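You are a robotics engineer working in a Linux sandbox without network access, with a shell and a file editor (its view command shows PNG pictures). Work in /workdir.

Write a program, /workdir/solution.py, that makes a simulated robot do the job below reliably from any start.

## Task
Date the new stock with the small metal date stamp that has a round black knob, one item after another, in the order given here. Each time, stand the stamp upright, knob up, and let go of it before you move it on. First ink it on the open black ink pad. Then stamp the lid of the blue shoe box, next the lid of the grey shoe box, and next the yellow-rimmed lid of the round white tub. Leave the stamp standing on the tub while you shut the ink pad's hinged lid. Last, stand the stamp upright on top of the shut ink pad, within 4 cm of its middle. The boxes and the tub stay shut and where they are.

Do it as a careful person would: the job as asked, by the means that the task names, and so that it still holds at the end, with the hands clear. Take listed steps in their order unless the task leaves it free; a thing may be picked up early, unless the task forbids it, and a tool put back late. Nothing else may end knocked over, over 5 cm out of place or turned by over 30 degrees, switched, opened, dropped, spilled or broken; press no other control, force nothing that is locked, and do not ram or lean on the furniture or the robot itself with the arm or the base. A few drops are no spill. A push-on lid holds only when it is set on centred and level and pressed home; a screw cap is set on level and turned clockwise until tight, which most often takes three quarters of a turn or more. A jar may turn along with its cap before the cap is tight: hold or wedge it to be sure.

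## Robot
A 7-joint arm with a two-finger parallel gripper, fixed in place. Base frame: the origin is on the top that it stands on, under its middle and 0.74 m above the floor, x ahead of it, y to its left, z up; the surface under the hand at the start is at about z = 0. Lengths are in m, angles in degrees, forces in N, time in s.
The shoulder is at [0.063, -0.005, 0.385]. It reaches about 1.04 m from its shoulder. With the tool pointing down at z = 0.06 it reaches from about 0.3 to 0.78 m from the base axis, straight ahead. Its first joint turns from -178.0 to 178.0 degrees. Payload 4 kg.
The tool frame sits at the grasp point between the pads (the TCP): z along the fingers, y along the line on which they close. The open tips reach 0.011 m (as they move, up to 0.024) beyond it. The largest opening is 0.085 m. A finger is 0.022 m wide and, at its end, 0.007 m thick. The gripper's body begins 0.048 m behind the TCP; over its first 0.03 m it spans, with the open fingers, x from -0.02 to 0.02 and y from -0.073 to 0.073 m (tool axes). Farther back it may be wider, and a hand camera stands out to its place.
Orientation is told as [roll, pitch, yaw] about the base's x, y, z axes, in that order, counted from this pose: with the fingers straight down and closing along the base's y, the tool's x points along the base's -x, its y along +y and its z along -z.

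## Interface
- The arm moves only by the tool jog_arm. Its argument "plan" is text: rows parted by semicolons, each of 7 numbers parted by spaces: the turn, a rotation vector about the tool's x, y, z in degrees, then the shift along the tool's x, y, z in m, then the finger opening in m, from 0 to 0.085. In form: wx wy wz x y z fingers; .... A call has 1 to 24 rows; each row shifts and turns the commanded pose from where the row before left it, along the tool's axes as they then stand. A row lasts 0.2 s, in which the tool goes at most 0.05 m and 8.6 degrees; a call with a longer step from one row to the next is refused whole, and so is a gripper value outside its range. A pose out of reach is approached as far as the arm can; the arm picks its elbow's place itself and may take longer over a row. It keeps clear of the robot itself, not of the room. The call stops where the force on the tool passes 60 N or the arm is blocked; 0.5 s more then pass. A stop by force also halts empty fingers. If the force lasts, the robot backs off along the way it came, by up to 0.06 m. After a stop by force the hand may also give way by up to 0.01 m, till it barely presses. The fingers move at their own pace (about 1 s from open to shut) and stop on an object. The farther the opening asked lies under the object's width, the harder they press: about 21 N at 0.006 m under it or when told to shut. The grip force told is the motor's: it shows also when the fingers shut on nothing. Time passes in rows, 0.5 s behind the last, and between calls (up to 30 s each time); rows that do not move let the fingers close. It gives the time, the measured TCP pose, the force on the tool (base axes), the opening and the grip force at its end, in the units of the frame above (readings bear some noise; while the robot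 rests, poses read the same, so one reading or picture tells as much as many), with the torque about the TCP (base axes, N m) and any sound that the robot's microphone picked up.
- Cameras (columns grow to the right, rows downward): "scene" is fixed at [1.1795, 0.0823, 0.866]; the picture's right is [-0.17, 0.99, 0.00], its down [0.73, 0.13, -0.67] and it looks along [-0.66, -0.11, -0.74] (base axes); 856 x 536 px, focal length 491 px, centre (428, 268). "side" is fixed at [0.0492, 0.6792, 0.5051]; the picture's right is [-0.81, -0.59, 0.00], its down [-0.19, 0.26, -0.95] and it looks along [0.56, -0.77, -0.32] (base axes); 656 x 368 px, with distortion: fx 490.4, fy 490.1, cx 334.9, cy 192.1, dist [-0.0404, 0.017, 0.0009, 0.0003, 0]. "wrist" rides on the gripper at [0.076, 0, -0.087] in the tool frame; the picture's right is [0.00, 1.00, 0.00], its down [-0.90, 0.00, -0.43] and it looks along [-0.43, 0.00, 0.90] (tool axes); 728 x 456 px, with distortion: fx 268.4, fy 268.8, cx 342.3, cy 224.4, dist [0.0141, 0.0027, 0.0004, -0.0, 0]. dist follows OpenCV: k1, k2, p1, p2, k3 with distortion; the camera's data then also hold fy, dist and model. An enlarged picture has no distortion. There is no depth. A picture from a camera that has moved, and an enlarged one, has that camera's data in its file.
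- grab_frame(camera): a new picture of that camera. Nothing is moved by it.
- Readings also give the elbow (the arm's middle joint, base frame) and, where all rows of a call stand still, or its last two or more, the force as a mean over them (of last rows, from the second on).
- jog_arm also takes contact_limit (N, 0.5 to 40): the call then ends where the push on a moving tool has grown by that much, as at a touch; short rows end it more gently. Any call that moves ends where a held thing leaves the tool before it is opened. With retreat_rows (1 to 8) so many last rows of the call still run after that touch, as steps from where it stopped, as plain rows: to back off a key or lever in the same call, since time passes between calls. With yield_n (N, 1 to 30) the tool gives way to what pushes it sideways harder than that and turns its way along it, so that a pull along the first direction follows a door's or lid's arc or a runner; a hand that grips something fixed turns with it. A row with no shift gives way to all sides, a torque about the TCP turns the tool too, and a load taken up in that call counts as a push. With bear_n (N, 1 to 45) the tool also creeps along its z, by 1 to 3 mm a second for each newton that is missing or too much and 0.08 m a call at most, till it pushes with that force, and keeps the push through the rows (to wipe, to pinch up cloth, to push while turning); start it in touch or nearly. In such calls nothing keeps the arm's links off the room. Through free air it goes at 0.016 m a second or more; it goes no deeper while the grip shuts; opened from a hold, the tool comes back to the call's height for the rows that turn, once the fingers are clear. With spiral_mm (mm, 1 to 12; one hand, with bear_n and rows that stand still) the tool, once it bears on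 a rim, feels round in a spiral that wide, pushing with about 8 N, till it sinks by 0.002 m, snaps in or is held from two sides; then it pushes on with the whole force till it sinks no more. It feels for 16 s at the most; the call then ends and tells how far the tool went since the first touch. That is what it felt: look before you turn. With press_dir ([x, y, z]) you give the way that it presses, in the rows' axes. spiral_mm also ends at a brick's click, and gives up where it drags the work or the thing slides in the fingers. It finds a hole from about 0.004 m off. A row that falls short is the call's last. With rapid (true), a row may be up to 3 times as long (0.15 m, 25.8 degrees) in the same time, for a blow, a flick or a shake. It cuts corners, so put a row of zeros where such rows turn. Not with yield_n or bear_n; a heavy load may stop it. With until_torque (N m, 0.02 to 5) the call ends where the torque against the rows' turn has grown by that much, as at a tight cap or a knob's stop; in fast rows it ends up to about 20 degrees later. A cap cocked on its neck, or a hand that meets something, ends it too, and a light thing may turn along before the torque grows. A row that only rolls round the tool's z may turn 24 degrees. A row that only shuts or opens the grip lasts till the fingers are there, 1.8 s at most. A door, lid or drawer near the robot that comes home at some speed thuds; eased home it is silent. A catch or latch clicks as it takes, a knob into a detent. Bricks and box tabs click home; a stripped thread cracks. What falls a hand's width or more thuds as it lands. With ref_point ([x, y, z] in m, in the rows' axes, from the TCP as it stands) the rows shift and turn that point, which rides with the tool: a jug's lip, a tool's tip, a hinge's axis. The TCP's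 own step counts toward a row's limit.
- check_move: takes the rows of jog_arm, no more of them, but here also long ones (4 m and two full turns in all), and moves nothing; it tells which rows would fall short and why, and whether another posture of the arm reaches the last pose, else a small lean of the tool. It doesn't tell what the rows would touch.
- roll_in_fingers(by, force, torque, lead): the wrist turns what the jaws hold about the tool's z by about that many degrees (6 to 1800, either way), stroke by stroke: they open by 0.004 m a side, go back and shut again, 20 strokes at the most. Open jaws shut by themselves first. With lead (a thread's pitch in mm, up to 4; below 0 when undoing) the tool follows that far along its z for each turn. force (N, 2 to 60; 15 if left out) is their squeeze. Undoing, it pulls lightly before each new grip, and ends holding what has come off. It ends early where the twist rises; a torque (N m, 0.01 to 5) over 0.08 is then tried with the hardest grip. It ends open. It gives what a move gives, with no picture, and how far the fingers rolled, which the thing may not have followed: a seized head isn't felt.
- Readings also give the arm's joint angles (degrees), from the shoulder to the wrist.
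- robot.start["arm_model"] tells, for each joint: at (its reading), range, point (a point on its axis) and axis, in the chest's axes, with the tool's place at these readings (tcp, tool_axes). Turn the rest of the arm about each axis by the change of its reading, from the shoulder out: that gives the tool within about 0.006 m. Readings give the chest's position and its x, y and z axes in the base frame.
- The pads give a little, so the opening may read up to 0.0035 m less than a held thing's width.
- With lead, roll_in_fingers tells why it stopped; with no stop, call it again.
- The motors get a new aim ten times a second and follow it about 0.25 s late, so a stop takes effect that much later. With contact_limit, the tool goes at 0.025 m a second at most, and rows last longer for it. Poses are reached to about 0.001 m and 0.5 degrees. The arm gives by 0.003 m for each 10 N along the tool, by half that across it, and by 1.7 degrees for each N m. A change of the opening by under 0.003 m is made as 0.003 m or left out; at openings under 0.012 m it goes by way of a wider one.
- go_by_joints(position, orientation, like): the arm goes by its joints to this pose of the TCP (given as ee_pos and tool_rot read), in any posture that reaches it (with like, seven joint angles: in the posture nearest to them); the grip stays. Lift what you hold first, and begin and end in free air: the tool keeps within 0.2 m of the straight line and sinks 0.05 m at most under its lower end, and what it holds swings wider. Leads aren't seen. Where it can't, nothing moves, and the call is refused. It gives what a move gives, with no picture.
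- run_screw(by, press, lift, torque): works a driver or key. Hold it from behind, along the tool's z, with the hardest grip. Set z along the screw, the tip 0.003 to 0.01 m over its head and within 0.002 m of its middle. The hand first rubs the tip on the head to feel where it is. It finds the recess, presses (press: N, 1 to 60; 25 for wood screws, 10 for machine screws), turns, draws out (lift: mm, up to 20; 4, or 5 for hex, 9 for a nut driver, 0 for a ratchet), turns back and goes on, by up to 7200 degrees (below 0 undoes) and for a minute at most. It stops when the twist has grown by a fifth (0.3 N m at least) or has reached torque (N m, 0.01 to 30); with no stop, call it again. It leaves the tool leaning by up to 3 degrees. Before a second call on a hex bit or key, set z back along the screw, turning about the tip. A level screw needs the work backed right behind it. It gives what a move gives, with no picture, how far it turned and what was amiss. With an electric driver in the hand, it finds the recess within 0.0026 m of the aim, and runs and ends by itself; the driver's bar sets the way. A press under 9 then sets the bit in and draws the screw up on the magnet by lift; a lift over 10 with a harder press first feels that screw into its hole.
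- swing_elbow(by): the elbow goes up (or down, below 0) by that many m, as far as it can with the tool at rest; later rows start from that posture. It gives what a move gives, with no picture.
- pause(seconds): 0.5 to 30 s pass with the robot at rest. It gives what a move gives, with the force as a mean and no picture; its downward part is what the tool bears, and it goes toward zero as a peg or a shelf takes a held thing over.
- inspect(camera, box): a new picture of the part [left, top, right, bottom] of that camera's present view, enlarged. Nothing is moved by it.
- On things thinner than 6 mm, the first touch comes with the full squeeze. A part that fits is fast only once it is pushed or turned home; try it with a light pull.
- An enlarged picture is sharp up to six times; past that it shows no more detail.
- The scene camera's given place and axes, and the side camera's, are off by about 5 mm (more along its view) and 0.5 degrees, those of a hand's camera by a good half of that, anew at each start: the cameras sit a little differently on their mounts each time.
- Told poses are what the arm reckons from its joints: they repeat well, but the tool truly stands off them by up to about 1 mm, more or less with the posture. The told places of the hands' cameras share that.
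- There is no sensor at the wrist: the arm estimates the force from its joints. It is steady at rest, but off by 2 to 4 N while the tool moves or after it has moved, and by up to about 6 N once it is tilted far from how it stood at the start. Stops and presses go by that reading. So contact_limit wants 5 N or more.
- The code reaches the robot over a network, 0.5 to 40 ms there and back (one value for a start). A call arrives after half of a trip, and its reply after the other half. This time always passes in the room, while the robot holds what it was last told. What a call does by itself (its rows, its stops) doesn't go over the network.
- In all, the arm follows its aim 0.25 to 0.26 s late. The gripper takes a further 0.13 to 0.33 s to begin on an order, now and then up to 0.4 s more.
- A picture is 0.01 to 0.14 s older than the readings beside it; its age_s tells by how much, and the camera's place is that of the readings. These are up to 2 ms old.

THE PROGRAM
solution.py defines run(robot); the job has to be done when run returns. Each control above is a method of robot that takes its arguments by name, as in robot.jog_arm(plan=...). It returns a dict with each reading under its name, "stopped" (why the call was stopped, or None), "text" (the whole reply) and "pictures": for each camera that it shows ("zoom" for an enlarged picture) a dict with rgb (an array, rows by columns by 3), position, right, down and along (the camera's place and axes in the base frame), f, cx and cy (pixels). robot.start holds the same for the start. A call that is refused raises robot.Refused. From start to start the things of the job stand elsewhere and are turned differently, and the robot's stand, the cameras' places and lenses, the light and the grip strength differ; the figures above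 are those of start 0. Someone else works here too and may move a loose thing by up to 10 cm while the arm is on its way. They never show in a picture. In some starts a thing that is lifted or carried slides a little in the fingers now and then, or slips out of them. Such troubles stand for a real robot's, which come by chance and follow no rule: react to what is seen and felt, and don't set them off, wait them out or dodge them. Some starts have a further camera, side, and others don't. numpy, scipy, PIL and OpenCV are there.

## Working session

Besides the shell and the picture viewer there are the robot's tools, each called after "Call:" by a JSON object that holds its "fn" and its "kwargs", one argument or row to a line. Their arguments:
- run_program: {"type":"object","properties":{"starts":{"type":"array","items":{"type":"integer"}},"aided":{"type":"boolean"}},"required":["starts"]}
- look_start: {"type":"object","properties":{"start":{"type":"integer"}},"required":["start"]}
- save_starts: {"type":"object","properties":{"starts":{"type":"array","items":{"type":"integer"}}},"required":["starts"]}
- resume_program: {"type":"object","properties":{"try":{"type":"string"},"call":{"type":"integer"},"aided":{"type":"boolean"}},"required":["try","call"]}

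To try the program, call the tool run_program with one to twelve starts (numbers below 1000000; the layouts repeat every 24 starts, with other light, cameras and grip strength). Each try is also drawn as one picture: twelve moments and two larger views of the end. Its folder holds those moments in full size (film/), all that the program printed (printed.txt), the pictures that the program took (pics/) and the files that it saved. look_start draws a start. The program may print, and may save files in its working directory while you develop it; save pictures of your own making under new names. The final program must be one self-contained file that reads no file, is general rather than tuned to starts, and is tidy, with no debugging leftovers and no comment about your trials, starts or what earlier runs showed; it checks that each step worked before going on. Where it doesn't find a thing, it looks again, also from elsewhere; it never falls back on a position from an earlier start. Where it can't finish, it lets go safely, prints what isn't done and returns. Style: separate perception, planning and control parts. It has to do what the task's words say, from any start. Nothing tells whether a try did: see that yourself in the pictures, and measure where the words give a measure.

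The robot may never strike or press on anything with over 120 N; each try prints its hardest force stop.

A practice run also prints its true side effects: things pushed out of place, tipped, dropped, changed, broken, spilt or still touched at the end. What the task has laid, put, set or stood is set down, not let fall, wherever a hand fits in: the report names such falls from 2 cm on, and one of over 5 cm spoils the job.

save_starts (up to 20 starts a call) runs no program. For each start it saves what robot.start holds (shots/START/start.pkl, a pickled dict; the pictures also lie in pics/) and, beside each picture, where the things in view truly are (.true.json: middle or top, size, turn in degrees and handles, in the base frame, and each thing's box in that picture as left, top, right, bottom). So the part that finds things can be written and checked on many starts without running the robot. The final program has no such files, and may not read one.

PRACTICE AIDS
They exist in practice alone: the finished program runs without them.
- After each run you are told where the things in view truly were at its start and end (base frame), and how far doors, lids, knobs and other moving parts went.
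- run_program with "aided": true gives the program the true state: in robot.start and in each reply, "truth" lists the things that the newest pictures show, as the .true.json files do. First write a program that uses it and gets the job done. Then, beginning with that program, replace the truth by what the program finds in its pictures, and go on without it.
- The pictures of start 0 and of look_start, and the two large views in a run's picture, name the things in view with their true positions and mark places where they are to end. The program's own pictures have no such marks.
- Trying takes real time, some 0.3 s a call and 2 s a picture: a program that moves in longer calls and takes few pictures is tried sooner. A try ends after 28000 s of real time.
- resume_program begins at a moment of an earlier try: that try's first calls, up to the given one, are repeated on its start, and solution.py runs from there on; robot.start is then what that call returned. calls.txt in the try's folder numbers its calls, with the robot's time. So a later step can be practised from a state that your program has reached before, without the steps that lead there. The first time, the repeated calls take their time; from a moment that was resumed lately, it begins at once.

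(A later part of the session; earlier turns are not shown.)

```bash
cd /workdir; cat src/4_control.py src/5_job.py
```

```text
# ======================================================================================
# Control
# ======================================================================================

MAX_ROWS = 22
JOINT_STRIDE = 30.0
TOUCH_FORCE = 7.0
BUMP_FORCE = 13.0


class Refusal(Setback):
    """The robot would not make a move."""


def frames_along(frames, stride, swing=7.0):
    """Frames on the straight legs between the given ones, without the first."""
    way = []
    for start, end in zip(frames, frames[1:]):
        shift = end.origin - start.origin
        turn = Rotation.from_matrix(start.axes.T @ end.axes).as_rotvec(degrees=True)
        count = max(np.linalg.norm(shift) / stride, np.linalg.norm(turn) / swing, 1.0)
        for share in np.linspace(0.0, 1.0, int(np.ceil(count - 0.01)) + 1)[1:]:
            axes = start.axes @ Rotation.from_rotvec(share * turn, degrees=True).as_matrix()
            way.append(Thing(start.origin + share * shift, axes))
    return way


class Arm:
    """Moves the hand through poses. A move that fails, or loses the stamp, raises Setback."""

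    def __init__(self, robot, kinematics):
        self.robot = robot
        self.kinematics = kinematics
        self.reading = robot.start
        self.opening = WIDE_OPEN
        self.grip = None
        self.aim = self.pose

    @property
    def frame(self):
        return tool_frame(self.reading)

    @property
    def pose(self):
        frame = self.frame
        bearing = self.kinematics.bearing(frame.origin)
        heading = bearing + wrapped(direction_of(frame.axes[:, 1]) + 90.0 - bearing)
        return np.r_[frame.origin, heading,
                     np.degrees(np.arctan2(frame.axes[2, 0], -frame.axes[2, 2]))]

    @property
    def posture(self):
        return np.array(self.reading["joint angles"])

    def holds(self, hold):
        return self.opening == 0.0 and abs(self.reading["opening"] - hold.width) < 0.006

    def order(self, control, **arguments):
        """Call one of the robot's controls and take in its readings."""
        try:
            self.reading = control(**arguments)
        except self.robot.Refused as refusal:
            raise Refusal(f"a move was refused: {refusal}") from refusal
        if self.grip and not self.holds(self.grip.hold):
            raise Setback("the stamp has left the fingers")

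    def is_at(self, goal):
        frame = self.frame
        turn = Rotation.from_matrix(frame.axes.T @ goal.axes).magnitude()
        return turn < 0.03 and np.linalg.norm(frame.origin - goal.origin) < 0.004

    def jog(self, frames, **options):
        """One call through the frames, with a still row at its end."""
        rows = []
        for start, end in zip([self.frame, *frames], [*frames, frames[-1]]):
            turn = Rotation.from_matrix(start.axes.T @ end.axes).as_rotvec(degrees=True)
            rows.append([*turn, *start.local(end.origin), self.opening])
        plan = "; ".join(" ".join(f"{value:.5f}" for value in row) for row in rows)
        self.order(self.robot.jog_arm, plan=plan, **options)
        if not (self.reading["stopped"] or self.is_at(frames[-1])):
            self.rest(0.8)

    def follow(self, way, stride, **options):
        """Go straight through the frames; False where the hand was stopped or fell short."""
        frames = frames_along([self.frame, *way], stride)
        for leg in np.array_split(frames, -(-len(frames) // MAX_ROWS)):
            self.jog(leg, **options)
            if not (self.reading["stopped"] or self.is_at(leg[-1])):
                self.jog(frames_along([self.frame, leg[-1]], stride)[:MAX_ROWS], **options)
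            if self.reading["stopped"] or not self.is_at(leg[-1]):
                return False
        return True

    def move(self, poses, stride=0.03, **options):
        self.aim = poses[-1]
        if not self.follow(map(frame_of, poses), stride, **options):
            raise Setback("the hand was stopped on its way")

    def shift(self, shift, stride=0.03, **options):
        """Shift the hand without turning it; False where it was stopped or fell short."""
        return self.follow([self.frame.moved(shift)], stride, **options)

    def back_off(self, distance):
        return self.shift(-distance * self.frame.axes[:, 2], 0.02)

    def take_posture(self, posture, halvings=3):
        """Go by the joints, which keeps the elbow on top; a refused step is taken in halves."""
        hand = self.kinematics.forward(posture)[2]
        turn = Rotation.from_matrix(hand.axes @ np.diag([-1.0, 1.0, -1.0]))
        try:
            self.order(self.robot.go_by_joints, position=hand.origin.tolist(),
                       orientation=turn.as_euler("xyz", degrees=True).tolist(),
                       like=posture.tolist())
        except Refusal:
            if not halvings:
                raise
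            self.take_posture((self.posture + posture) / 2, halvings - 1)
            self.take_posture(posture, halvings - 1)
        if self.reading["stopped"]:
            raise Setback("the arm was stopped on its way")

    def travel(self, route):
        self.aim = route.goal
        if route.rise > 0.002 and not self.shift(route.rise * UP):
            raise Setback("the hand was stopped as it rose")
        for posture in steps_between(route.first, route.last, JOINT_STRIDE):
            self.take_posture(posture)
        if not self.is_at(frame_of(route.goal)):
            self.move([route.goal])

    def touch_down(self, depth, stride=0.004):
        """Creep down by up to a depth; True where the hand met something."""
        self.aim = shifted(self.pose, -depth * UP)
        return not self.shift(-depth * UP, stride, contact_limit=TOUCH_FORCE)

    def set_fingers(self, opening):
        """Open or shut the fingers, and so give up any grip."""
        self.grip = None
        if opening != self.opening:
            self.opening = opening
            self.order(self.robot.jog_arm, plan=f"0 0 0 0 0 0 {opening}")

    def rest(self, seconds):
        self.order(self.robot.pause, seconds=seconds)


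# ======================================================================================
# The job
# ======================================================================================

ROUNDS_PER_STEP = 30
KINDS = (BlueBox, GreyBox, Tub, Pad, Stamp)


def has_moved(before, after):
    """Whether a thing is too far from where it was thought to be to go on with a plan for it."""
    marks, allowed = LOOKS[type(before)].marks, 0.02
    if isinstance(before, Stamp):
        marks, allowed = np.outer([KNOB_HEIGHT, 0.03], UP), 0.007
    return np.linalg.norm(after.point(marks) - before.point(marks), axis=1).max() > allowed


def stands_on(stamp, target):
    reach = 0.035 if isinstance(target, Pad) else 0.04 + target.leeway
    return (stamp.upright and abs(stamp.origin[2] - target.top) < 0.005
            and level_distance(stamp.origin, target.origin) < reach)


class Job:
    def __init__(self, robot):
        self.kinematics = Kinematics(robot.start)
        self.arm = Arm(robot, self.kinematics)
        self.eyes = Eyes(robot, self.arm)
        self.things = self.eyes.things
        self.planner = Planner(self.kinematics, self.things, self.eyes.room)
        self.last_stamp = None
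        self.bad_landings = 0

    def steps(self):
        """Each step's name, and one round of work on it that tells whether it is done."""
        return [("find the things", self.survey),
                ("ink the stamp", lambda: self.stand_stamp_on(Pad)),
                ("stamp the blue box", lambda: self.stand_stamp_on(BlueBox)),
                ("stamp the grey box", lambda: self.stand_stamp_on(GreyBox)),
                ("stamp the tub", lambda: self.stand_stamp_on(Tub)),
                ("shut the ink pad", self.shut_pad),
                ("stand the stamp on the shut pad", lambda: self.stand_stamp_on(Pad))]

    def persist(self, work):
        reason = "it did not work out"
        for _ in range(ROUNDS_PER_STEP):
            try:
                if work():
                    return
            except Setback as setback:
                reason = str(setback)
                self.planner.mishaps.append(self.arm.aim)
                self.recover()
        raise Unfinished(reason)

    # ---- getting about

    def travel(self, goal):
        """Go to a pose by a clear way; False, without moving, if the arm has none."""
        arm = self.arm
        route = self.planner.route(arm.frame, arm.posture, goal, arm.opening, arm.grip)
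        if route:
            arm.travel(route)
        return bool(route)

    def travel_for(self, options, start_of=lambda pose: pose):
        """Go to the start of the first option to which there is a way, and give that option."""
        for option in options:
            if self.travel(start_of(option)):
                return option
        self.go_home()
        raise Setback("there is no way to reach it")

    def go_home(self, turn=0.0):
        """Go high over the middle of the things."""
        arm = self.arm
        places = [thing.origin for thing in self.things.values() if not isinstance(thing, Box)]
        home = self.planner.home(self.kinematics.bearing(np.mean(places or [arm.pose[:3]], axis=0))
                                 + turn)
        if not self.travel(home):
            arm.shift(max(0.3 - arm.pose[2], 0.0) * UP)
            arm.shift(home[:3] - arm.pose[:3])
            arm.take_posture(self.kinematics.postures(frame_of(home)))

    def recover(self):
        """After a setback: note a lost stamp, and take the hand clear of what it is near."""
        arm = self.arm
        if arm.grip:
            if arm.holds(arm.grip.hold):
                with suppress(Setback):
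                    arm.shift(0.04 * UP, contact_limit=BUMP_FORCE)
                    return
            self.last_stamp = arm.grip.stamp.placed_in(arm.frame)
            arm.set_fingers(arm.grip.hold.opening)
            arm.rest(1.5)
        if arm.pose[2] < 0.25:
            arm.back_off(0.06)
        arm.set_fingers(READY_OPENING)

    # ---- looking

    def survey(self):
        """Find all five things, from more places if need be, and measure the ink pad."""
        for turn in (0.0, 25.0, -25.0):
            self.go_home(turn)
            self.eyes.discover(self.eyes.all_views())
            self.eyes.review("wrist")
            missing = [kind.label for kind in KINDS if kind not in self.things]
            if not missing:
                self.planner.note_table()
                self.inspect_pad()
                if self.things[Pad].shut:
                    raise Setback("the ink pad is not open")
                return True
        raise Unfinished("not found: " + ", ".join(missing))

    def examine(self, candidate):
        """Measure a thing from close by, from several sides if need be: (confidence, thing)."""
        best = 0.0, candidate
        distance = 0.21 + (LOOKS[type(candidate)].extent - LOOKS[Stamp].extent)
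        for pose in self.planner.viewpoints(candidate, distance, 3):
            if best[0] < SURE and self.travel(pose):
                best = ranked([best, self.eyes.measure(best[1] if best[0] > LIKELY else candidate)])[0]
        return best

    def find(self, last):
        """Look for a thing where it was last, then farther off, from one place after another."""
        kind = type(last)
        if not self.arm.grip:
            self.arm.set_fingers(WIDE_OPEN)
        below = replace(last, origin=last.origin * [1.0, 1.0, 0.0])
        rounds = [(pose, near(last, 0.3)) for pose in self.planner.viewpoints(below, 0.42, 3)]
        rounds += [(pose, self.eyes.within_reach) for thing in self.things.values()
                   for pose in self.planner.viewpoints(thing, 0.42, 1)]
        examined = []
        for pose, allowed in rounds:
            self.travel(pose)
            views = [self.eyes.review("wrist"), *map(self.eyes.view, self.eyes.fixed_cameras)]
            for _, candidate in self.eyes.candidates(last, views, allowed, 6)[:4]:
                if all(level_distance(middle_of(candidate), middle_of(other)) > 0.04
                       for _, other in examined):
                    examined.append(self.examine(candidate))
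                    if examined[-1][0] > SURE:
                        break
            if examined and ranked(examined)[0][0] > LIKELY:
                self.things[kind] = ranked(examined)[0][1]
                return
        raise Unfinished(f"the {kind.label} is nowhere to be seen")

    def locate(self, kind):
        """Measure a thing from where the hand is or, failing that, search for it."""
        known = self.things[kind]
        if not self.eyes.sight(kind):
            if kind is Stamp:
                self.last_stamp = self.things.pop(Stamp)
            self.find(known)

    def still_there(self, kind):
        """Measure a thing anew; True, with the hand as it was, if the plan for it still holds."""
        before, pose, opening = self.things[kind], self.arm.pose, self.arm.opening
        if self.planner.sees(pose, before):
            self.locate(kind)
        if has_moved(before, self.things[kind]):
            return False
        if not self.arm.is_at(frame_of(pose)):
            self.travel_for([pose])
        if not self.arm.grip:
            self.arm.set_fingers(opening)
        return True

    def inspect_pad(self):
        self.travel_for(self.planner.viewpoints(self.things[Pad], 0.27, 4))
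        self.locate(Pad)
        self.eyes.measure_lid()

    # ---- the stamp

    def stand_stamp_on(self, kind):
        if not self.arm.grip:
            self.take_stamp(kind)
        return bool(self.arm.grip) and self.put_stamp(kind)

    def take_stamp(self, kind):
        """Take the stamp, or push it to where that can be done."""
        arm = self.arm
        if Stamp not in self.things:
            self.find(self.last_stamp)
        self.eyes.review("scene")
        arm.set_fingers(READY_OPENING)
        planned_for = self.things[Stamp]
        try:
            move = self.travel_for(self.planner.picks(kind, arm.pose),
                                   lambda move: backed_off(move.pose, LOOK_DISTANCE))
        except Setback:
            self.last_stamp = self.things.pop(Stamp)
            raise
        if not self.still_there(Stamp):
            return
        stamp = self.last_stamp = self.things[Stamp]
        part = (move.hold.height if move.hold else 0.03) * UP
        pose = shifted(move.pose, stamp.point(part) - planned_for.point(part))
        arm.set_fingers(move.hold.opening if move.hold else 0.0)
        arm.move([backed_off(pose, 0.04)], 0.02)
        del self.things[Stamp]
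        arm.move([pose], 0.005, contact_limit=BUMP_FORCE)
        if move.hold:
            self.grasp(Grip.at(pose, move.hold, stamp))
        else:
            self.push(move.push)

    def grasp(self, grip):
        arm = self.arm
        arm.set_fingers(0.0)
        if not arm.holds(grip.hold):
            arm.set_fingers(grip.hold.opening)
            raise Setback("the fingers missed the stamp")
        arm.grip, self.bad_landings = grip, 0
        if not self.last_stamp.upright:
            arm.shift(self.planner.way_out(arm.frame, grip), 0.005, contact_limit=BUMP_FORCE)

    def push(self, shift):
        arm, start = self.arm, self.arm.frame.origin
        arm.shift(shift, 0.005, contact_limit=TOUCH_FORCE)
        self.last_stamp = self.last_stamp.moved(arm.frame.origin - start)
        arm.shift(-0.008 * unit(shift))
        arm.back_off(LOOK_DISTANCE)

    def put_stamp(self, kind):
        """Put the held stamp on the target, or at a stopover; True if it stands on the target.
        A stamp that keeps landing amiss has slid in the fingers, and is put down to be retaken."""
        arm = self.arm
        moves = self.planner.placings(arm.grip, kind if self.bad_landings < 2 else None, arm.pose)
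        options = ((move, stop) for move in moves for stop in self.first_stops(move))
        move, _ = self.travel_for(options, lambda option: option[1])
        place = move.pose
        if move.on_target:
            planned_for = self.things[kind]
            self.locate(kind)
            shift = self.things[kind].origin - planned_for.origin
            if np.linalg.norm(shift) > 0.02:
                return False
            place = shifted(place, shift)
            self.travel_for([shifted(place, HOVER_HEIGHT * UP)])
        self.set_down(place, 0.008 if move.on_target else 0.04)
        if self.planner.sees(arm.pose, self.things[Stamp]):
            self.locate(Stamp)
        return move.on_target and stands_on(self.things[Stamp], self.things[kind])

    def first_stops(self, move):
        if move.on_target:
            return self.planner.lookouts(move.pose, self.arm.grip)
        return [shifted(move.pose, HOVER_HEIGHT * UP)]

    def set_down(self, place, allowed):
        """Lower the stamp until it bears on something near the height that is due, and let go."""
        arm, grip = self.arm, self.arm.grip
        touched = arm.touch_down(arm.pose[2] - place[2] + allowed + 0.012)
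        if not (touched and abs(arm.pose[2] - place[2]) < allowed):
            self.bad_landings += 1
            raise Setback("the stamp did not come to rest where it should")
        self.things[Stamp] = grip.stamp.placed_in(frame_of(place))
        arm.set_fingers(grip.hold.opening)
        arm.move([backed_off(arm.pose, LOOK_DISTANCE)], 0.02)

    # ---- the lid

    def shut_pad(self):
        arm = self.arm
        self.eyes.review("scene")
        self.inspect_pad()
        if self.things[Pad].shut:
            return True
        arm.set_fingers(READY_OPENING)
        path = self.travel_for(self.planner.lid_sweeps(arm.pose), lambda path: path[0])
        planned_for = self.things[Pad]
        if self.still_there(Pad):
            arm.set_fingers(0.0)
            arm.move(shifted(path[1:], self.things[Pad].origin - planned_for.origin), 0.005,
                     contact_limit=BUMP_FORCE)
            arm.touch_down(0.020, 0.001)
            self.things[Pad] = replace(self.things[Pad], lid_angle=0.0)
            arm.move([shifted(arm.pose, 0.08 * UP)], 0.02)
            arm.set_fingers(READY_OPENING)
        return False

    # ---- the end

    def empty_hand(self):
        if self.arm.grip:
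            self.put_stamp(None)
        return not self.arm.grip

    def withdraw(self):
        """Put down what is still held, and take the hand clear."""
        arm = self.arm
        with suppress(Unfinished, Setback):
            self.persist(self.empty_hand)
        if arm.grip:
            with suppress(Setback):
                arm.touch_down(arm.pose[2])
            arm.set_fingers(arm.grip.hold.opening)
            arm.back_off(LOOK_DISTANCE)
        arm.shift(0.08 * UP)


def run(robot):
    job = Job(robot)
    steps = job.steps()
    try:
        while steps:
            job.persist(steps[0][1])
            steps.pop(0)
    except (Unfinished, Setback, robot.Refused) as reason:
        print(f"Not done: {', '.join(name for name, _ in steps)} ({reason}).")
    with suppress(Setback, robot.Refused):
        job.withdraw()
```

```bash
cd /workdir; cat src/2b_search.py
```

```text
def ranked(scored):
    return sorted(scored, key=lambda pair: -pair[0])


@dataclass(frozen=True)
class Looks:
    """What marks a kind of thing in a picture."""
    colour: str
    marks: np.ndarray       # points of the thing that show this colour
    patch: float            # the radius of the patch of this colour
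    slack: float            # how far the patch's middle may lie from the marks' middle
    extent: float           # the radius of a picture that shows it all
    grain: float            # how finely edges are compared
    give: tuple             # see refined()


BOX_LOOKS = Looks("blue", grid_points(np.linspace(-0.14, 0.14, 6), [-0.08, -0.05, 0.05, 0.08],
                                      BOX_TOP).reshape(-1, 3),
                  0.09, 0.10, 0.35, 0.005, (0.02, 0.02, 0, 0, 0, 10))
LOOKS = {
    BlueBox: BOX_LOOKS,
    GreyBox: replace(BOX_LOOKS, colour="grey"),
    Tub: Looks("yellow", turned("z", np.arange(0, 360, 20)) @ [0.056, 0.0, TUB_TOP - 0.001],
               0.07, 0.05, 0.14, 0.003, (0.01, 0.01, 0, 0, 0, 0)),
    Pad: Looks("dark", grid_points([-0.04, 0.0, 0.04], [-0.02, 0.02], 0.013).reshape(-1, 3),
               0.03, 0.07, 0.13, 0.0025, (0.01, 0.01, 0, 0, 0, 10, 5)),
    Stamp: Looks("black", np.vstack([np.eye(3), -np.eye(3)]) * 0.009 + KNOB_HEIGHT * UP,
                 0.011, 0.035, 0.085, 0.0016, (0.01, 0.01, 0, 0, 0, 15))}

WORKSPACE = ((-0.5, 1.3), (-1.1, 1.1))
OPEN_LID = 105.0
DOUBTFUL, LIKELY, SURE = 0.25, 0.40, 0.52


def stances(tilts, rolls):
    """The stamp's axes for each tilt, roll about its stem and direction of its knob."""
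    directions = turned("z", np.arange(0, 360, 18))
    return np.vstack([directions @ turned("x", tilt) @ turned("z", roll)
                      for tilt, roll in zip(tilts, rolls)])


STANDING = turned("z", np.arange(0, 180, 22.5))
AT_REST = np.vstack([STANDING, stances([88.0, 90.0], [0.0, 90.0])])
PROPPED = stances(*zip(*itertools.product([25, 45, 62, 76, 102, 116, 135], [0, 60, 90, 120])))


def middle_of(thing):
    return thing.point(LOOKS[type(thing)].marks.mean(axis=0))


def overlap(pad, view, others):
    """How nearly the pad's silhouette is the patch where a view does not show the table.
    The back of the open lid mirrors the table, and so is left out."""
    line = np.arange(-0.16, 0.16, 0.004)
    points = pad.origin + grid_points(line, line, 0.0).reshape(-1, 3)
    eye = view.camera.position
    covered = hidden_by(meshes_of(pad), eye, points)
    around = ndimage.binary_dilation(covered.reshape(len(line), -1), iterations=7).ravel()
    points, covered = points[around], covered[around]
    if pad.lid_angle > 60.0 and pad.lid().local(eye)[2] > LID_THICKNESS:
        others = [*others, (LID_BACK_MESH, pad.lid())]
    seen = view.shows(points) & ~hidden_by(others, eye, points)
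    found = ~lookup(view.colours["red"], view.project(points))
    return (seen & found & covered).sum() / ((seen & (found | covered)).sum() + 1.0)


def shine(stamp, view, others):
    """How many times brighter than its knob the upward face of the stamp's metal body shows."""
    low, high = np.array(STAMP_BODY)
    upward = np.abs(stamp.axes[2]).argmax()
    spans = [np.linspace(-0.4, 0.4, 7)] * 3
    spans[upward] = [0.5 * np.sign(stamp.axes[2, upward])]
    face = stamp.point((low + high) / 2 + np.array(list(itertools.product(*spans))) * (high - low))
    face = face[view.shows(face)
                & ~hidden_by(others + meshes_of(stamp)[1:], view.camera.position, face)]
    body, knob = (lookup(view.rgb[..., 1], view.project(points)) + 5.0
                  for points in (face, stamp.point(LOOKS[Stamp].marks)))
    return np.percentile(body, 75) / np.percentile(knob, 25) if len(face) else 1.0


def confidence(thing, view, others):
    """How well a view bears a thing out by its edges and its colours (0 to 1)."""
    looks = LOOKS[type(thing)]
    edges = Outline(view, meshes_of(thing), others).scores(np.zeros((1, 3)), looks.grain / 2)[0]
    if isinstance(thing, Pad):
        return float(edges * np.interp(overlap(thing, view, others), [0.45, 0.93], [0.1, 1.0]))
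    marks = thing.point(looks.marks)
    seen = view.shows(marks) & ~hidden_by(others, view.camera.position, marks)
    coloured = lookup(view.colours[looks.colour], view.project(marks)) & seen
    share = (coloured.sum() + 0.5) / (seen.sum() + 1.0)
    if isinstance(thing, Stamp):
        return float(edges * np.interp(share, [0.0, 0.5], [0.2, 1.0])
                     * np.interp(shine(thing, view, others), [1.1, 1.6], [0.5, 1.0]))
    return float(edges * min(1.0, 0.1 + share))


def best_fits(guesses, view, radius, others, keep=4, give=None):
    """Slide each guess about within a radius and refine the best: (confidence, thing) pairs."""
    fits, placed = [], []
    for guess in guesses:
        grain = LOOKS[type(guess)].grain
        shifts = level_shifts(radius, 1.5 * grain)
        scores = (Outline(view, meshes_of(guess), others).scores(shifts, grain)
                  - 0.02 * np.linalg.norm(shifts, axis=1) / radius)
        placed.append((scores.max(), guess.moved(shifts[scores.argmax()])))
    for _, thing in ranked(placed)[:keep]:
        looks = LOOKS[type(thing)]
        thing = refined(thing, view, give or looks.give, others, looks.grain)
        fits.append((confidence(thing, view, others), thing))
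    return ranked(fits)


def patches(view, looks, height, allowed, count):
    """Places on a level plane where a patch of the colour stands out from its surroundings."""
    cell = min(looks.patch / 2.5, 0.012)
    points = grid_points(*(np.arange(*span, cell) for span in WORKSPACE), height)
    pixels = view.project(points)
    seen = lookup(view.free, pixels).astype(np.float32)
    coloured = lookup(view.colours[looks.colour], pixels) * seen
    width = int(2 * looks.patch / cell) | 1
    inner, outer = (cv2.blur(coloured, (size, size)) / cv2.blur(seen, (size, size)).clip(0.6)
                    for size in (width, 4 * width + 1))
    contrast = cv2.GaussianBlur(inner - outer, (0, 0), width / 6)
    peaks = (contrast == ndimage.maximum_filter(contrast, width + 2)) & (contrast > 0.08)
    peaks[peaks] = allowed(points[peaks])
    return list(points[peaks][np.argsort(-contrast[peaks])[:count]])


def resting_stamps(eye, sighted, all_axes, things):
    """Stamps with the given axes that rest on something, their knobs seen on one line of sight."""
    ray = sighted - eye
    heights = np.arange(0.215, 0.0, -0.006)
    knobs = eye + ray * ((heights - eye[2]) / min(ray[2], -1e-3))[:, None]
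    solids = [solid for solid in solids_of(things) if solid.distance(knobs).min() < 0.09]
    visible = np.minimum.accumulate(gaps(knobs, solids)) > -0.008
    skins = (STAMP_SKIN - KNOB_HEIGHT * UP) @ all_axes.transpose(0, 2, 1)
    gap = gaps(knobs[:, None, None] + skins, solids).min(axis=-1)
    stamps = []
    for row, column in np.argwhere((gap[:-1] > 0) & (gap[1:] <= 0) & visible[:-1, None]):
        share = gap[row, column] / (gap[row, column] - gap[row + 1, column])
        knob = knobs[row] + share * (knobs[row + 1] - knobs[row])
        stamps.append(Stamp(knob - KNOB_HEIGHT * all_axes[column][:, 2], all_axes[column]))
    return stamps


def guesses_at(seed, like, view, things):
    """The poses in which a thing like this one could make a patch of its colour at the seed."""
    if isinstance(like, Stamp):
        return resting_stamps(view.camera.position, seed, AT_REST, things)
    turns = {Tub: [0.0], Pad: np.arange(0, 360, 15)}.get(type(like), np.arange(0, 180, 12))
    return [replace(like, origin=seed * [1.0, 1.0, 0.0], axes=turned("z", turn)) for turn in turns]


def search(like, view, things, allowed, count=4, seeds=()):
    """Where a view may show a thing like this one among the others; the likeliest first."""
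    looks, others, fits = LOOKS[type(like)], meshes_of(*things), []
    for seed in [*patches(view, looks, looks.marks[:, 2].mean(), allowed, count), *seeds]:
        fits += best_fits(guesses_at(seed, like, view, things), view, looks.slack, others)[:1]
    return ranked(fits)


def with_lid_measured(pad, view, others):
    """The pad with the side of its hinge and the lid angle that a view bears out best."""
    pads = [refined(replace(pad, axes=pad.axes @ turned("z", turn), lid_angle=angle), view,
                    (0.003, 0.003, 0, 0, 0, 2, 8), others, LOOKS[Pad].grain)
            for turn in (0.0, 180.0) for angle in np.arange(0.0, 180.0, 18.0)]
    best = max(pads, key=lambda one: confidence(one, view, others))
    return replace(best, lid_angle=0.0) if best.shut else best


def camera_offset(view, hand, opening):
    """How far the hand's camera sits along the tool's y from its told place. With the right
    offset, the two finger pads show as mirror images of each other."""
    offsets = np.linspace(-0.009, 0.009, 73)
    x, z = np.meshgrid(np.linspace(-0.020, 0.012, 65), np.linspace(-0.018, 0.018, 73))
    brightness = np.log(cv2.GaussianBlur(view.rgb.sum(axis=2, dtype=np.float32), (0, 0), 0.8) + 60)
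    slopes = []
    for side in (-1.0, 1.0):
        y = (side * opening / 2 - offsets)[:, None, None]
        face = hand.point(np.stack(np.broadcast_arrays(x, y, z), axis=-1))
        shown = ndimage.map_coordinates(brightness, view.project(face).T[::-1], order=1).T
        slopes.append(np.tanh(10.0 * np.array(np.gradient(shown, axis=(1, 2)))))
    return float(offsets[(slopes[0] * slopes[1]).sum(axis=(0, 2, 3)).argmax()])


def robot_parts(reading, shoulder):
    """The robot at a reading, as convex parts in the base frame."""
    hand = tool_frame(reading)
    joints = [shoulder * [1.0, 1.0, 0.3], shoulder, reading["elbow"], hand.point(-0.31 * UP)]
    ball = 0.045 * corners((-1.0,) * 3, (1.0,) * 3)
    return ([hand.point(part) for part in hand_parts(reading["opening"])]
            + [np.vstack([ball + start, ball + end]) for start, end in zip(joints, joints[1:])])


def depth_within(outline, points):
    """How deep points lie within the convex hull of others, seen from above."""
    planes = ConvexHull(np.array(outline)[:, :2], qhull_options="QJ").equations
    return -(points[..., :2] @ planes[:, :2].T + planes[:, 2]).max(axis=-1)


class Room:
    """A map of where the robot has room above the job's things: between them, and where a
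    picture has looked through to the bare table. Elsewhere something tall may stand."""
    cell = 0.01

    def __init__(self, shoulder):
        self.shoulder = shoulder
        self.points = grid_points(*(np.arange(*span, self.cell) for span in WORKSPACE), 0.15)
        self.clear = level_distance(self.points, shoulder) < 0.15
        self.distances = np.zeros(self.clear.shape)

    def add(self, view, things):
        low = view.colours["red"].astype(np.uint8)
        view.paint(low, [frame.point(mesh.vertices) for mesh, frame in meshes_of(*things)], 1)
        low = cv2.morphologyEx(low, cv2.MORPH_CLOSE, np.ones((3, 3))) * view.free
        self.clear |= ndimage.binary_erosion(lookup(low, view.project(self.points)))
        clear = self.clear
        if len(things) > 1:
            middles = [self.shoulder, *(thing.origin for thing in things)]
            clear = clear | (depth_within(middles, self.points) > -0.06)
        labels, _ = ndimage.label(ndimage.binary_opening(~clear))
        tall = (np.bincount(labels.ravel()) * self.cell ** 2 > 0.02)[labels] & (labels > 0)
        self.distances = self.cell * (ndimage.distance_transform_edt(~tall)
                                      - ndimage.distance_transform_edt(tall))

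    def distance(self, points):
        """How far points are from the nearest tall thing, seen from above."""
        return lookup(self.distances, (points[..., 1::-1] - self.points[0, 0, 1::-1]) / self.cell)


class Eyes:
    """Takes pictures and keeps what they show: the things, by kind, and the room."""

    def __init__(self, robot, arm):
        self.robot, self.arm = robot, arm
        self.shoulder = arm.kinematics.shoulder
        self.things = {}
        self.room = Room(self.shoulder)
        pictures = robot.start["pictures"]
        self.fixed_cameras = [name for name in pictures if name != "wrist"]
        self.levels = {name: table_level(picture["rgb"]) for name, picture in pictures.items()}
        self.hand_camera = Camera.of(pictures["wrist"])
        self.mount = Thing(self.hand_camera.position, self.hand_camera.axes).relative_to(arm.frame)
        self.offsets = [0.0]
        self.calibrate(pictures["wrist"])
        self.discover([self.view_of(name, picture) for name, picture in pictures.items()])

    def calibrate(self, picture):
        view = View(picture, (), self.levels["wrist"])
        self.offsets.append(camera_offset(view, self.arm.frame, self.arm.reading["opening"]))

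    def view_of(self, name, picture):
        blocking = robot_parts(self.arm.reading, self.shoulder)
        if self.arm.grip:
            held = self.arm.grip.stamp.placed_in(self.arm.frame)
            blocking += [held.point(mesh.vertices) for mesh in STAMP_MESHES]
        shift = np.median(self.offsets) * self.arm.frame.axes[:, 1] * (name == "wrist")
        return View(picture, blocking, self.levels[name], shift)

    def view(self, name):
        picture = self.robot.grab_frame(camera=name)["pictures"][name]
        if name == "wrist" and self.arm.reading["opening"] > 0.08:
            self.calibrate(picture)
        return self.view_of(name, picture)

    def all_views(self):
        return [self.view(name) for name in ["wrist", *self.fixed_cameras]]

    def close_view(self, point, radius):
        """The hand camera's enlarged view of a point's surroundings; None if it looks away."""
        mount = self.mount.placed_in(self.arm.frame)
        camera = replace(self.hand_camera, position=mount.origin, axes=mount.axes)
        box = camera.box_around(point, radius)
        if box is None:
            return None
        if box[3] - box[1] > 0.8 * camera.size[1]:
            return self.view("wrist")
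        return self.view_of("wrist", self.robot.inspect(camera="wrist", box=box)["pictures"]["zoom"])

    def besides(self, kind):
        return [thing for other, thing in self.things.items() if other is not kind]

    def within_reach(self, points):
        return np.abs(level_distance(points, self.shoulder) - 0.66) < 0.5

    def candidates(self, like, views, allowed, count=4):
        """Fits from several views; those that other views agree with come first."""
        things = self.besides(type(like))
        fits = [fit for view in views for fit in search(like, view, things, allowed, count)
                if fit[0] > DOUBTFUL]

        def backing(fit):
            return fit[0] + sum(score - DOUBTFUL for score, other in fits
                                if level_distance(other.origin, fit[1].origin) < 0.04)
        return sorted(fits, key=backing, reverse=True)

    def discover(self, views):
        """Add to the things that are known, the large ones first, and to the map of the room."""
        def in_the_open(points):
            return self.within_reach(points) & (self.room.distance(points) > 0)

        large = [kind(np.zeros(3)) for kind in (BlueBox, GreyBox, Tub)]
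        small = [Pad(np.zeros(3), lid_angle=OPEN_LID), Stamp(np.zeros(3))]
        for group, allowed in ((large, self.within_reach), (small, in_the_open)):
            for like in group:
                if type(like) not in self.things:
                    for score, thing in self.candidates(like, views, allowed)[:1]:
                        if score > LIKELY:
                            self.things[type(thing)] = thing
            for view in views:
                self.room.add(view, list(self.things.values()))

    def review(self, name):
        """Correct the things that a camera shows well: by the hand's camera however little,
        by a fixed one only where they have been moved. Gives the view."""
        view = self.view(name)
        for kind, known in list(self.things.items()):
            others = meshes_of(*self.besides(kind))
            if kind is Stamp or Outline(view, meshes_of(known), others).share_seen() < 0.45:
                continue
            fits = best_fits([known], view, 0.025, others)
            if fits[0][0] < LIKELY:
                fits += search(known, view, self.besides(kind), near(known, 0.15), 2)
            score, thing = ranked(fits)[0]
            if score > SURE and (name == "wrist"
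                                 or level_distance(thing.origin, known.origin) > 0.03):
                self.things[kind] = thing
        return view

    def measure(self, candidate):
        """Fit a thing with the hand's camera where it is thought to be: (confidence, thing)."""
        kind, middle = type(candidate), middle_of(candidate)
        view = self.close_view(middle, LOOKS[kind].extent)
        if view is None:
            return 0.0, candidate
        things = self.besides(kind)
        others = meshes_of(*things)
        score, thing = best_fits([candidate], view, 0.02, others)[0]
        for rival_score, rival in search(candidate, view, things, near(candidate, 0.12), 2,
                                         [middle])[:1]:
            if rival_score > score + 0.06:
                score, thing = rival_score, rival
        if kind is Stamp and DOUBTFUL < score < SURE + 0.1 * (not thing.upright):
            propped = resting_stamps(view.camera.position, thing.knob, PROPPED, things)
            for rival_score, rival in best_fits(propped, view, 0.008, others, 6,
                                                (0.004, 0.004, 0.001, 8, 8, 8))[:1]:
                if rival_score > score + 0.10:
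                    score, thing = rival_score, rival
        return score, thing

    def sight(self, kind):
        """Measure a thing from where the hand is, also if it has been moved; True if it shows."""
        known = self.things[kind]
        fits = [self.measure(known)]
        if fits[0][0] < LIKELY:
            fits += [self.measure(thing) for _, thing in
                     self.candidates(known, [self.view("wrist")], near(known, 0.16))[:2]]
        score, thing = ranked(fits)[0]
        if score > LIKELY:
            self.things[kind] = thing
        return score > LIKELY

    def measure_lid(self):
        pad = self.things[Pad]
        view = self.close_view(pad.origin, LOOKS[Pad].extent)
        if view is not None:
            self.things[Pad] = with_lid_measured(pad, view, meshes_of(*self.besides(Pad)))


def near(thing, radius):
    """A test for points within a radius of a thing, seen from above."""
    return lambda points: level_distance(points, middle_of(thing)) < radius
```

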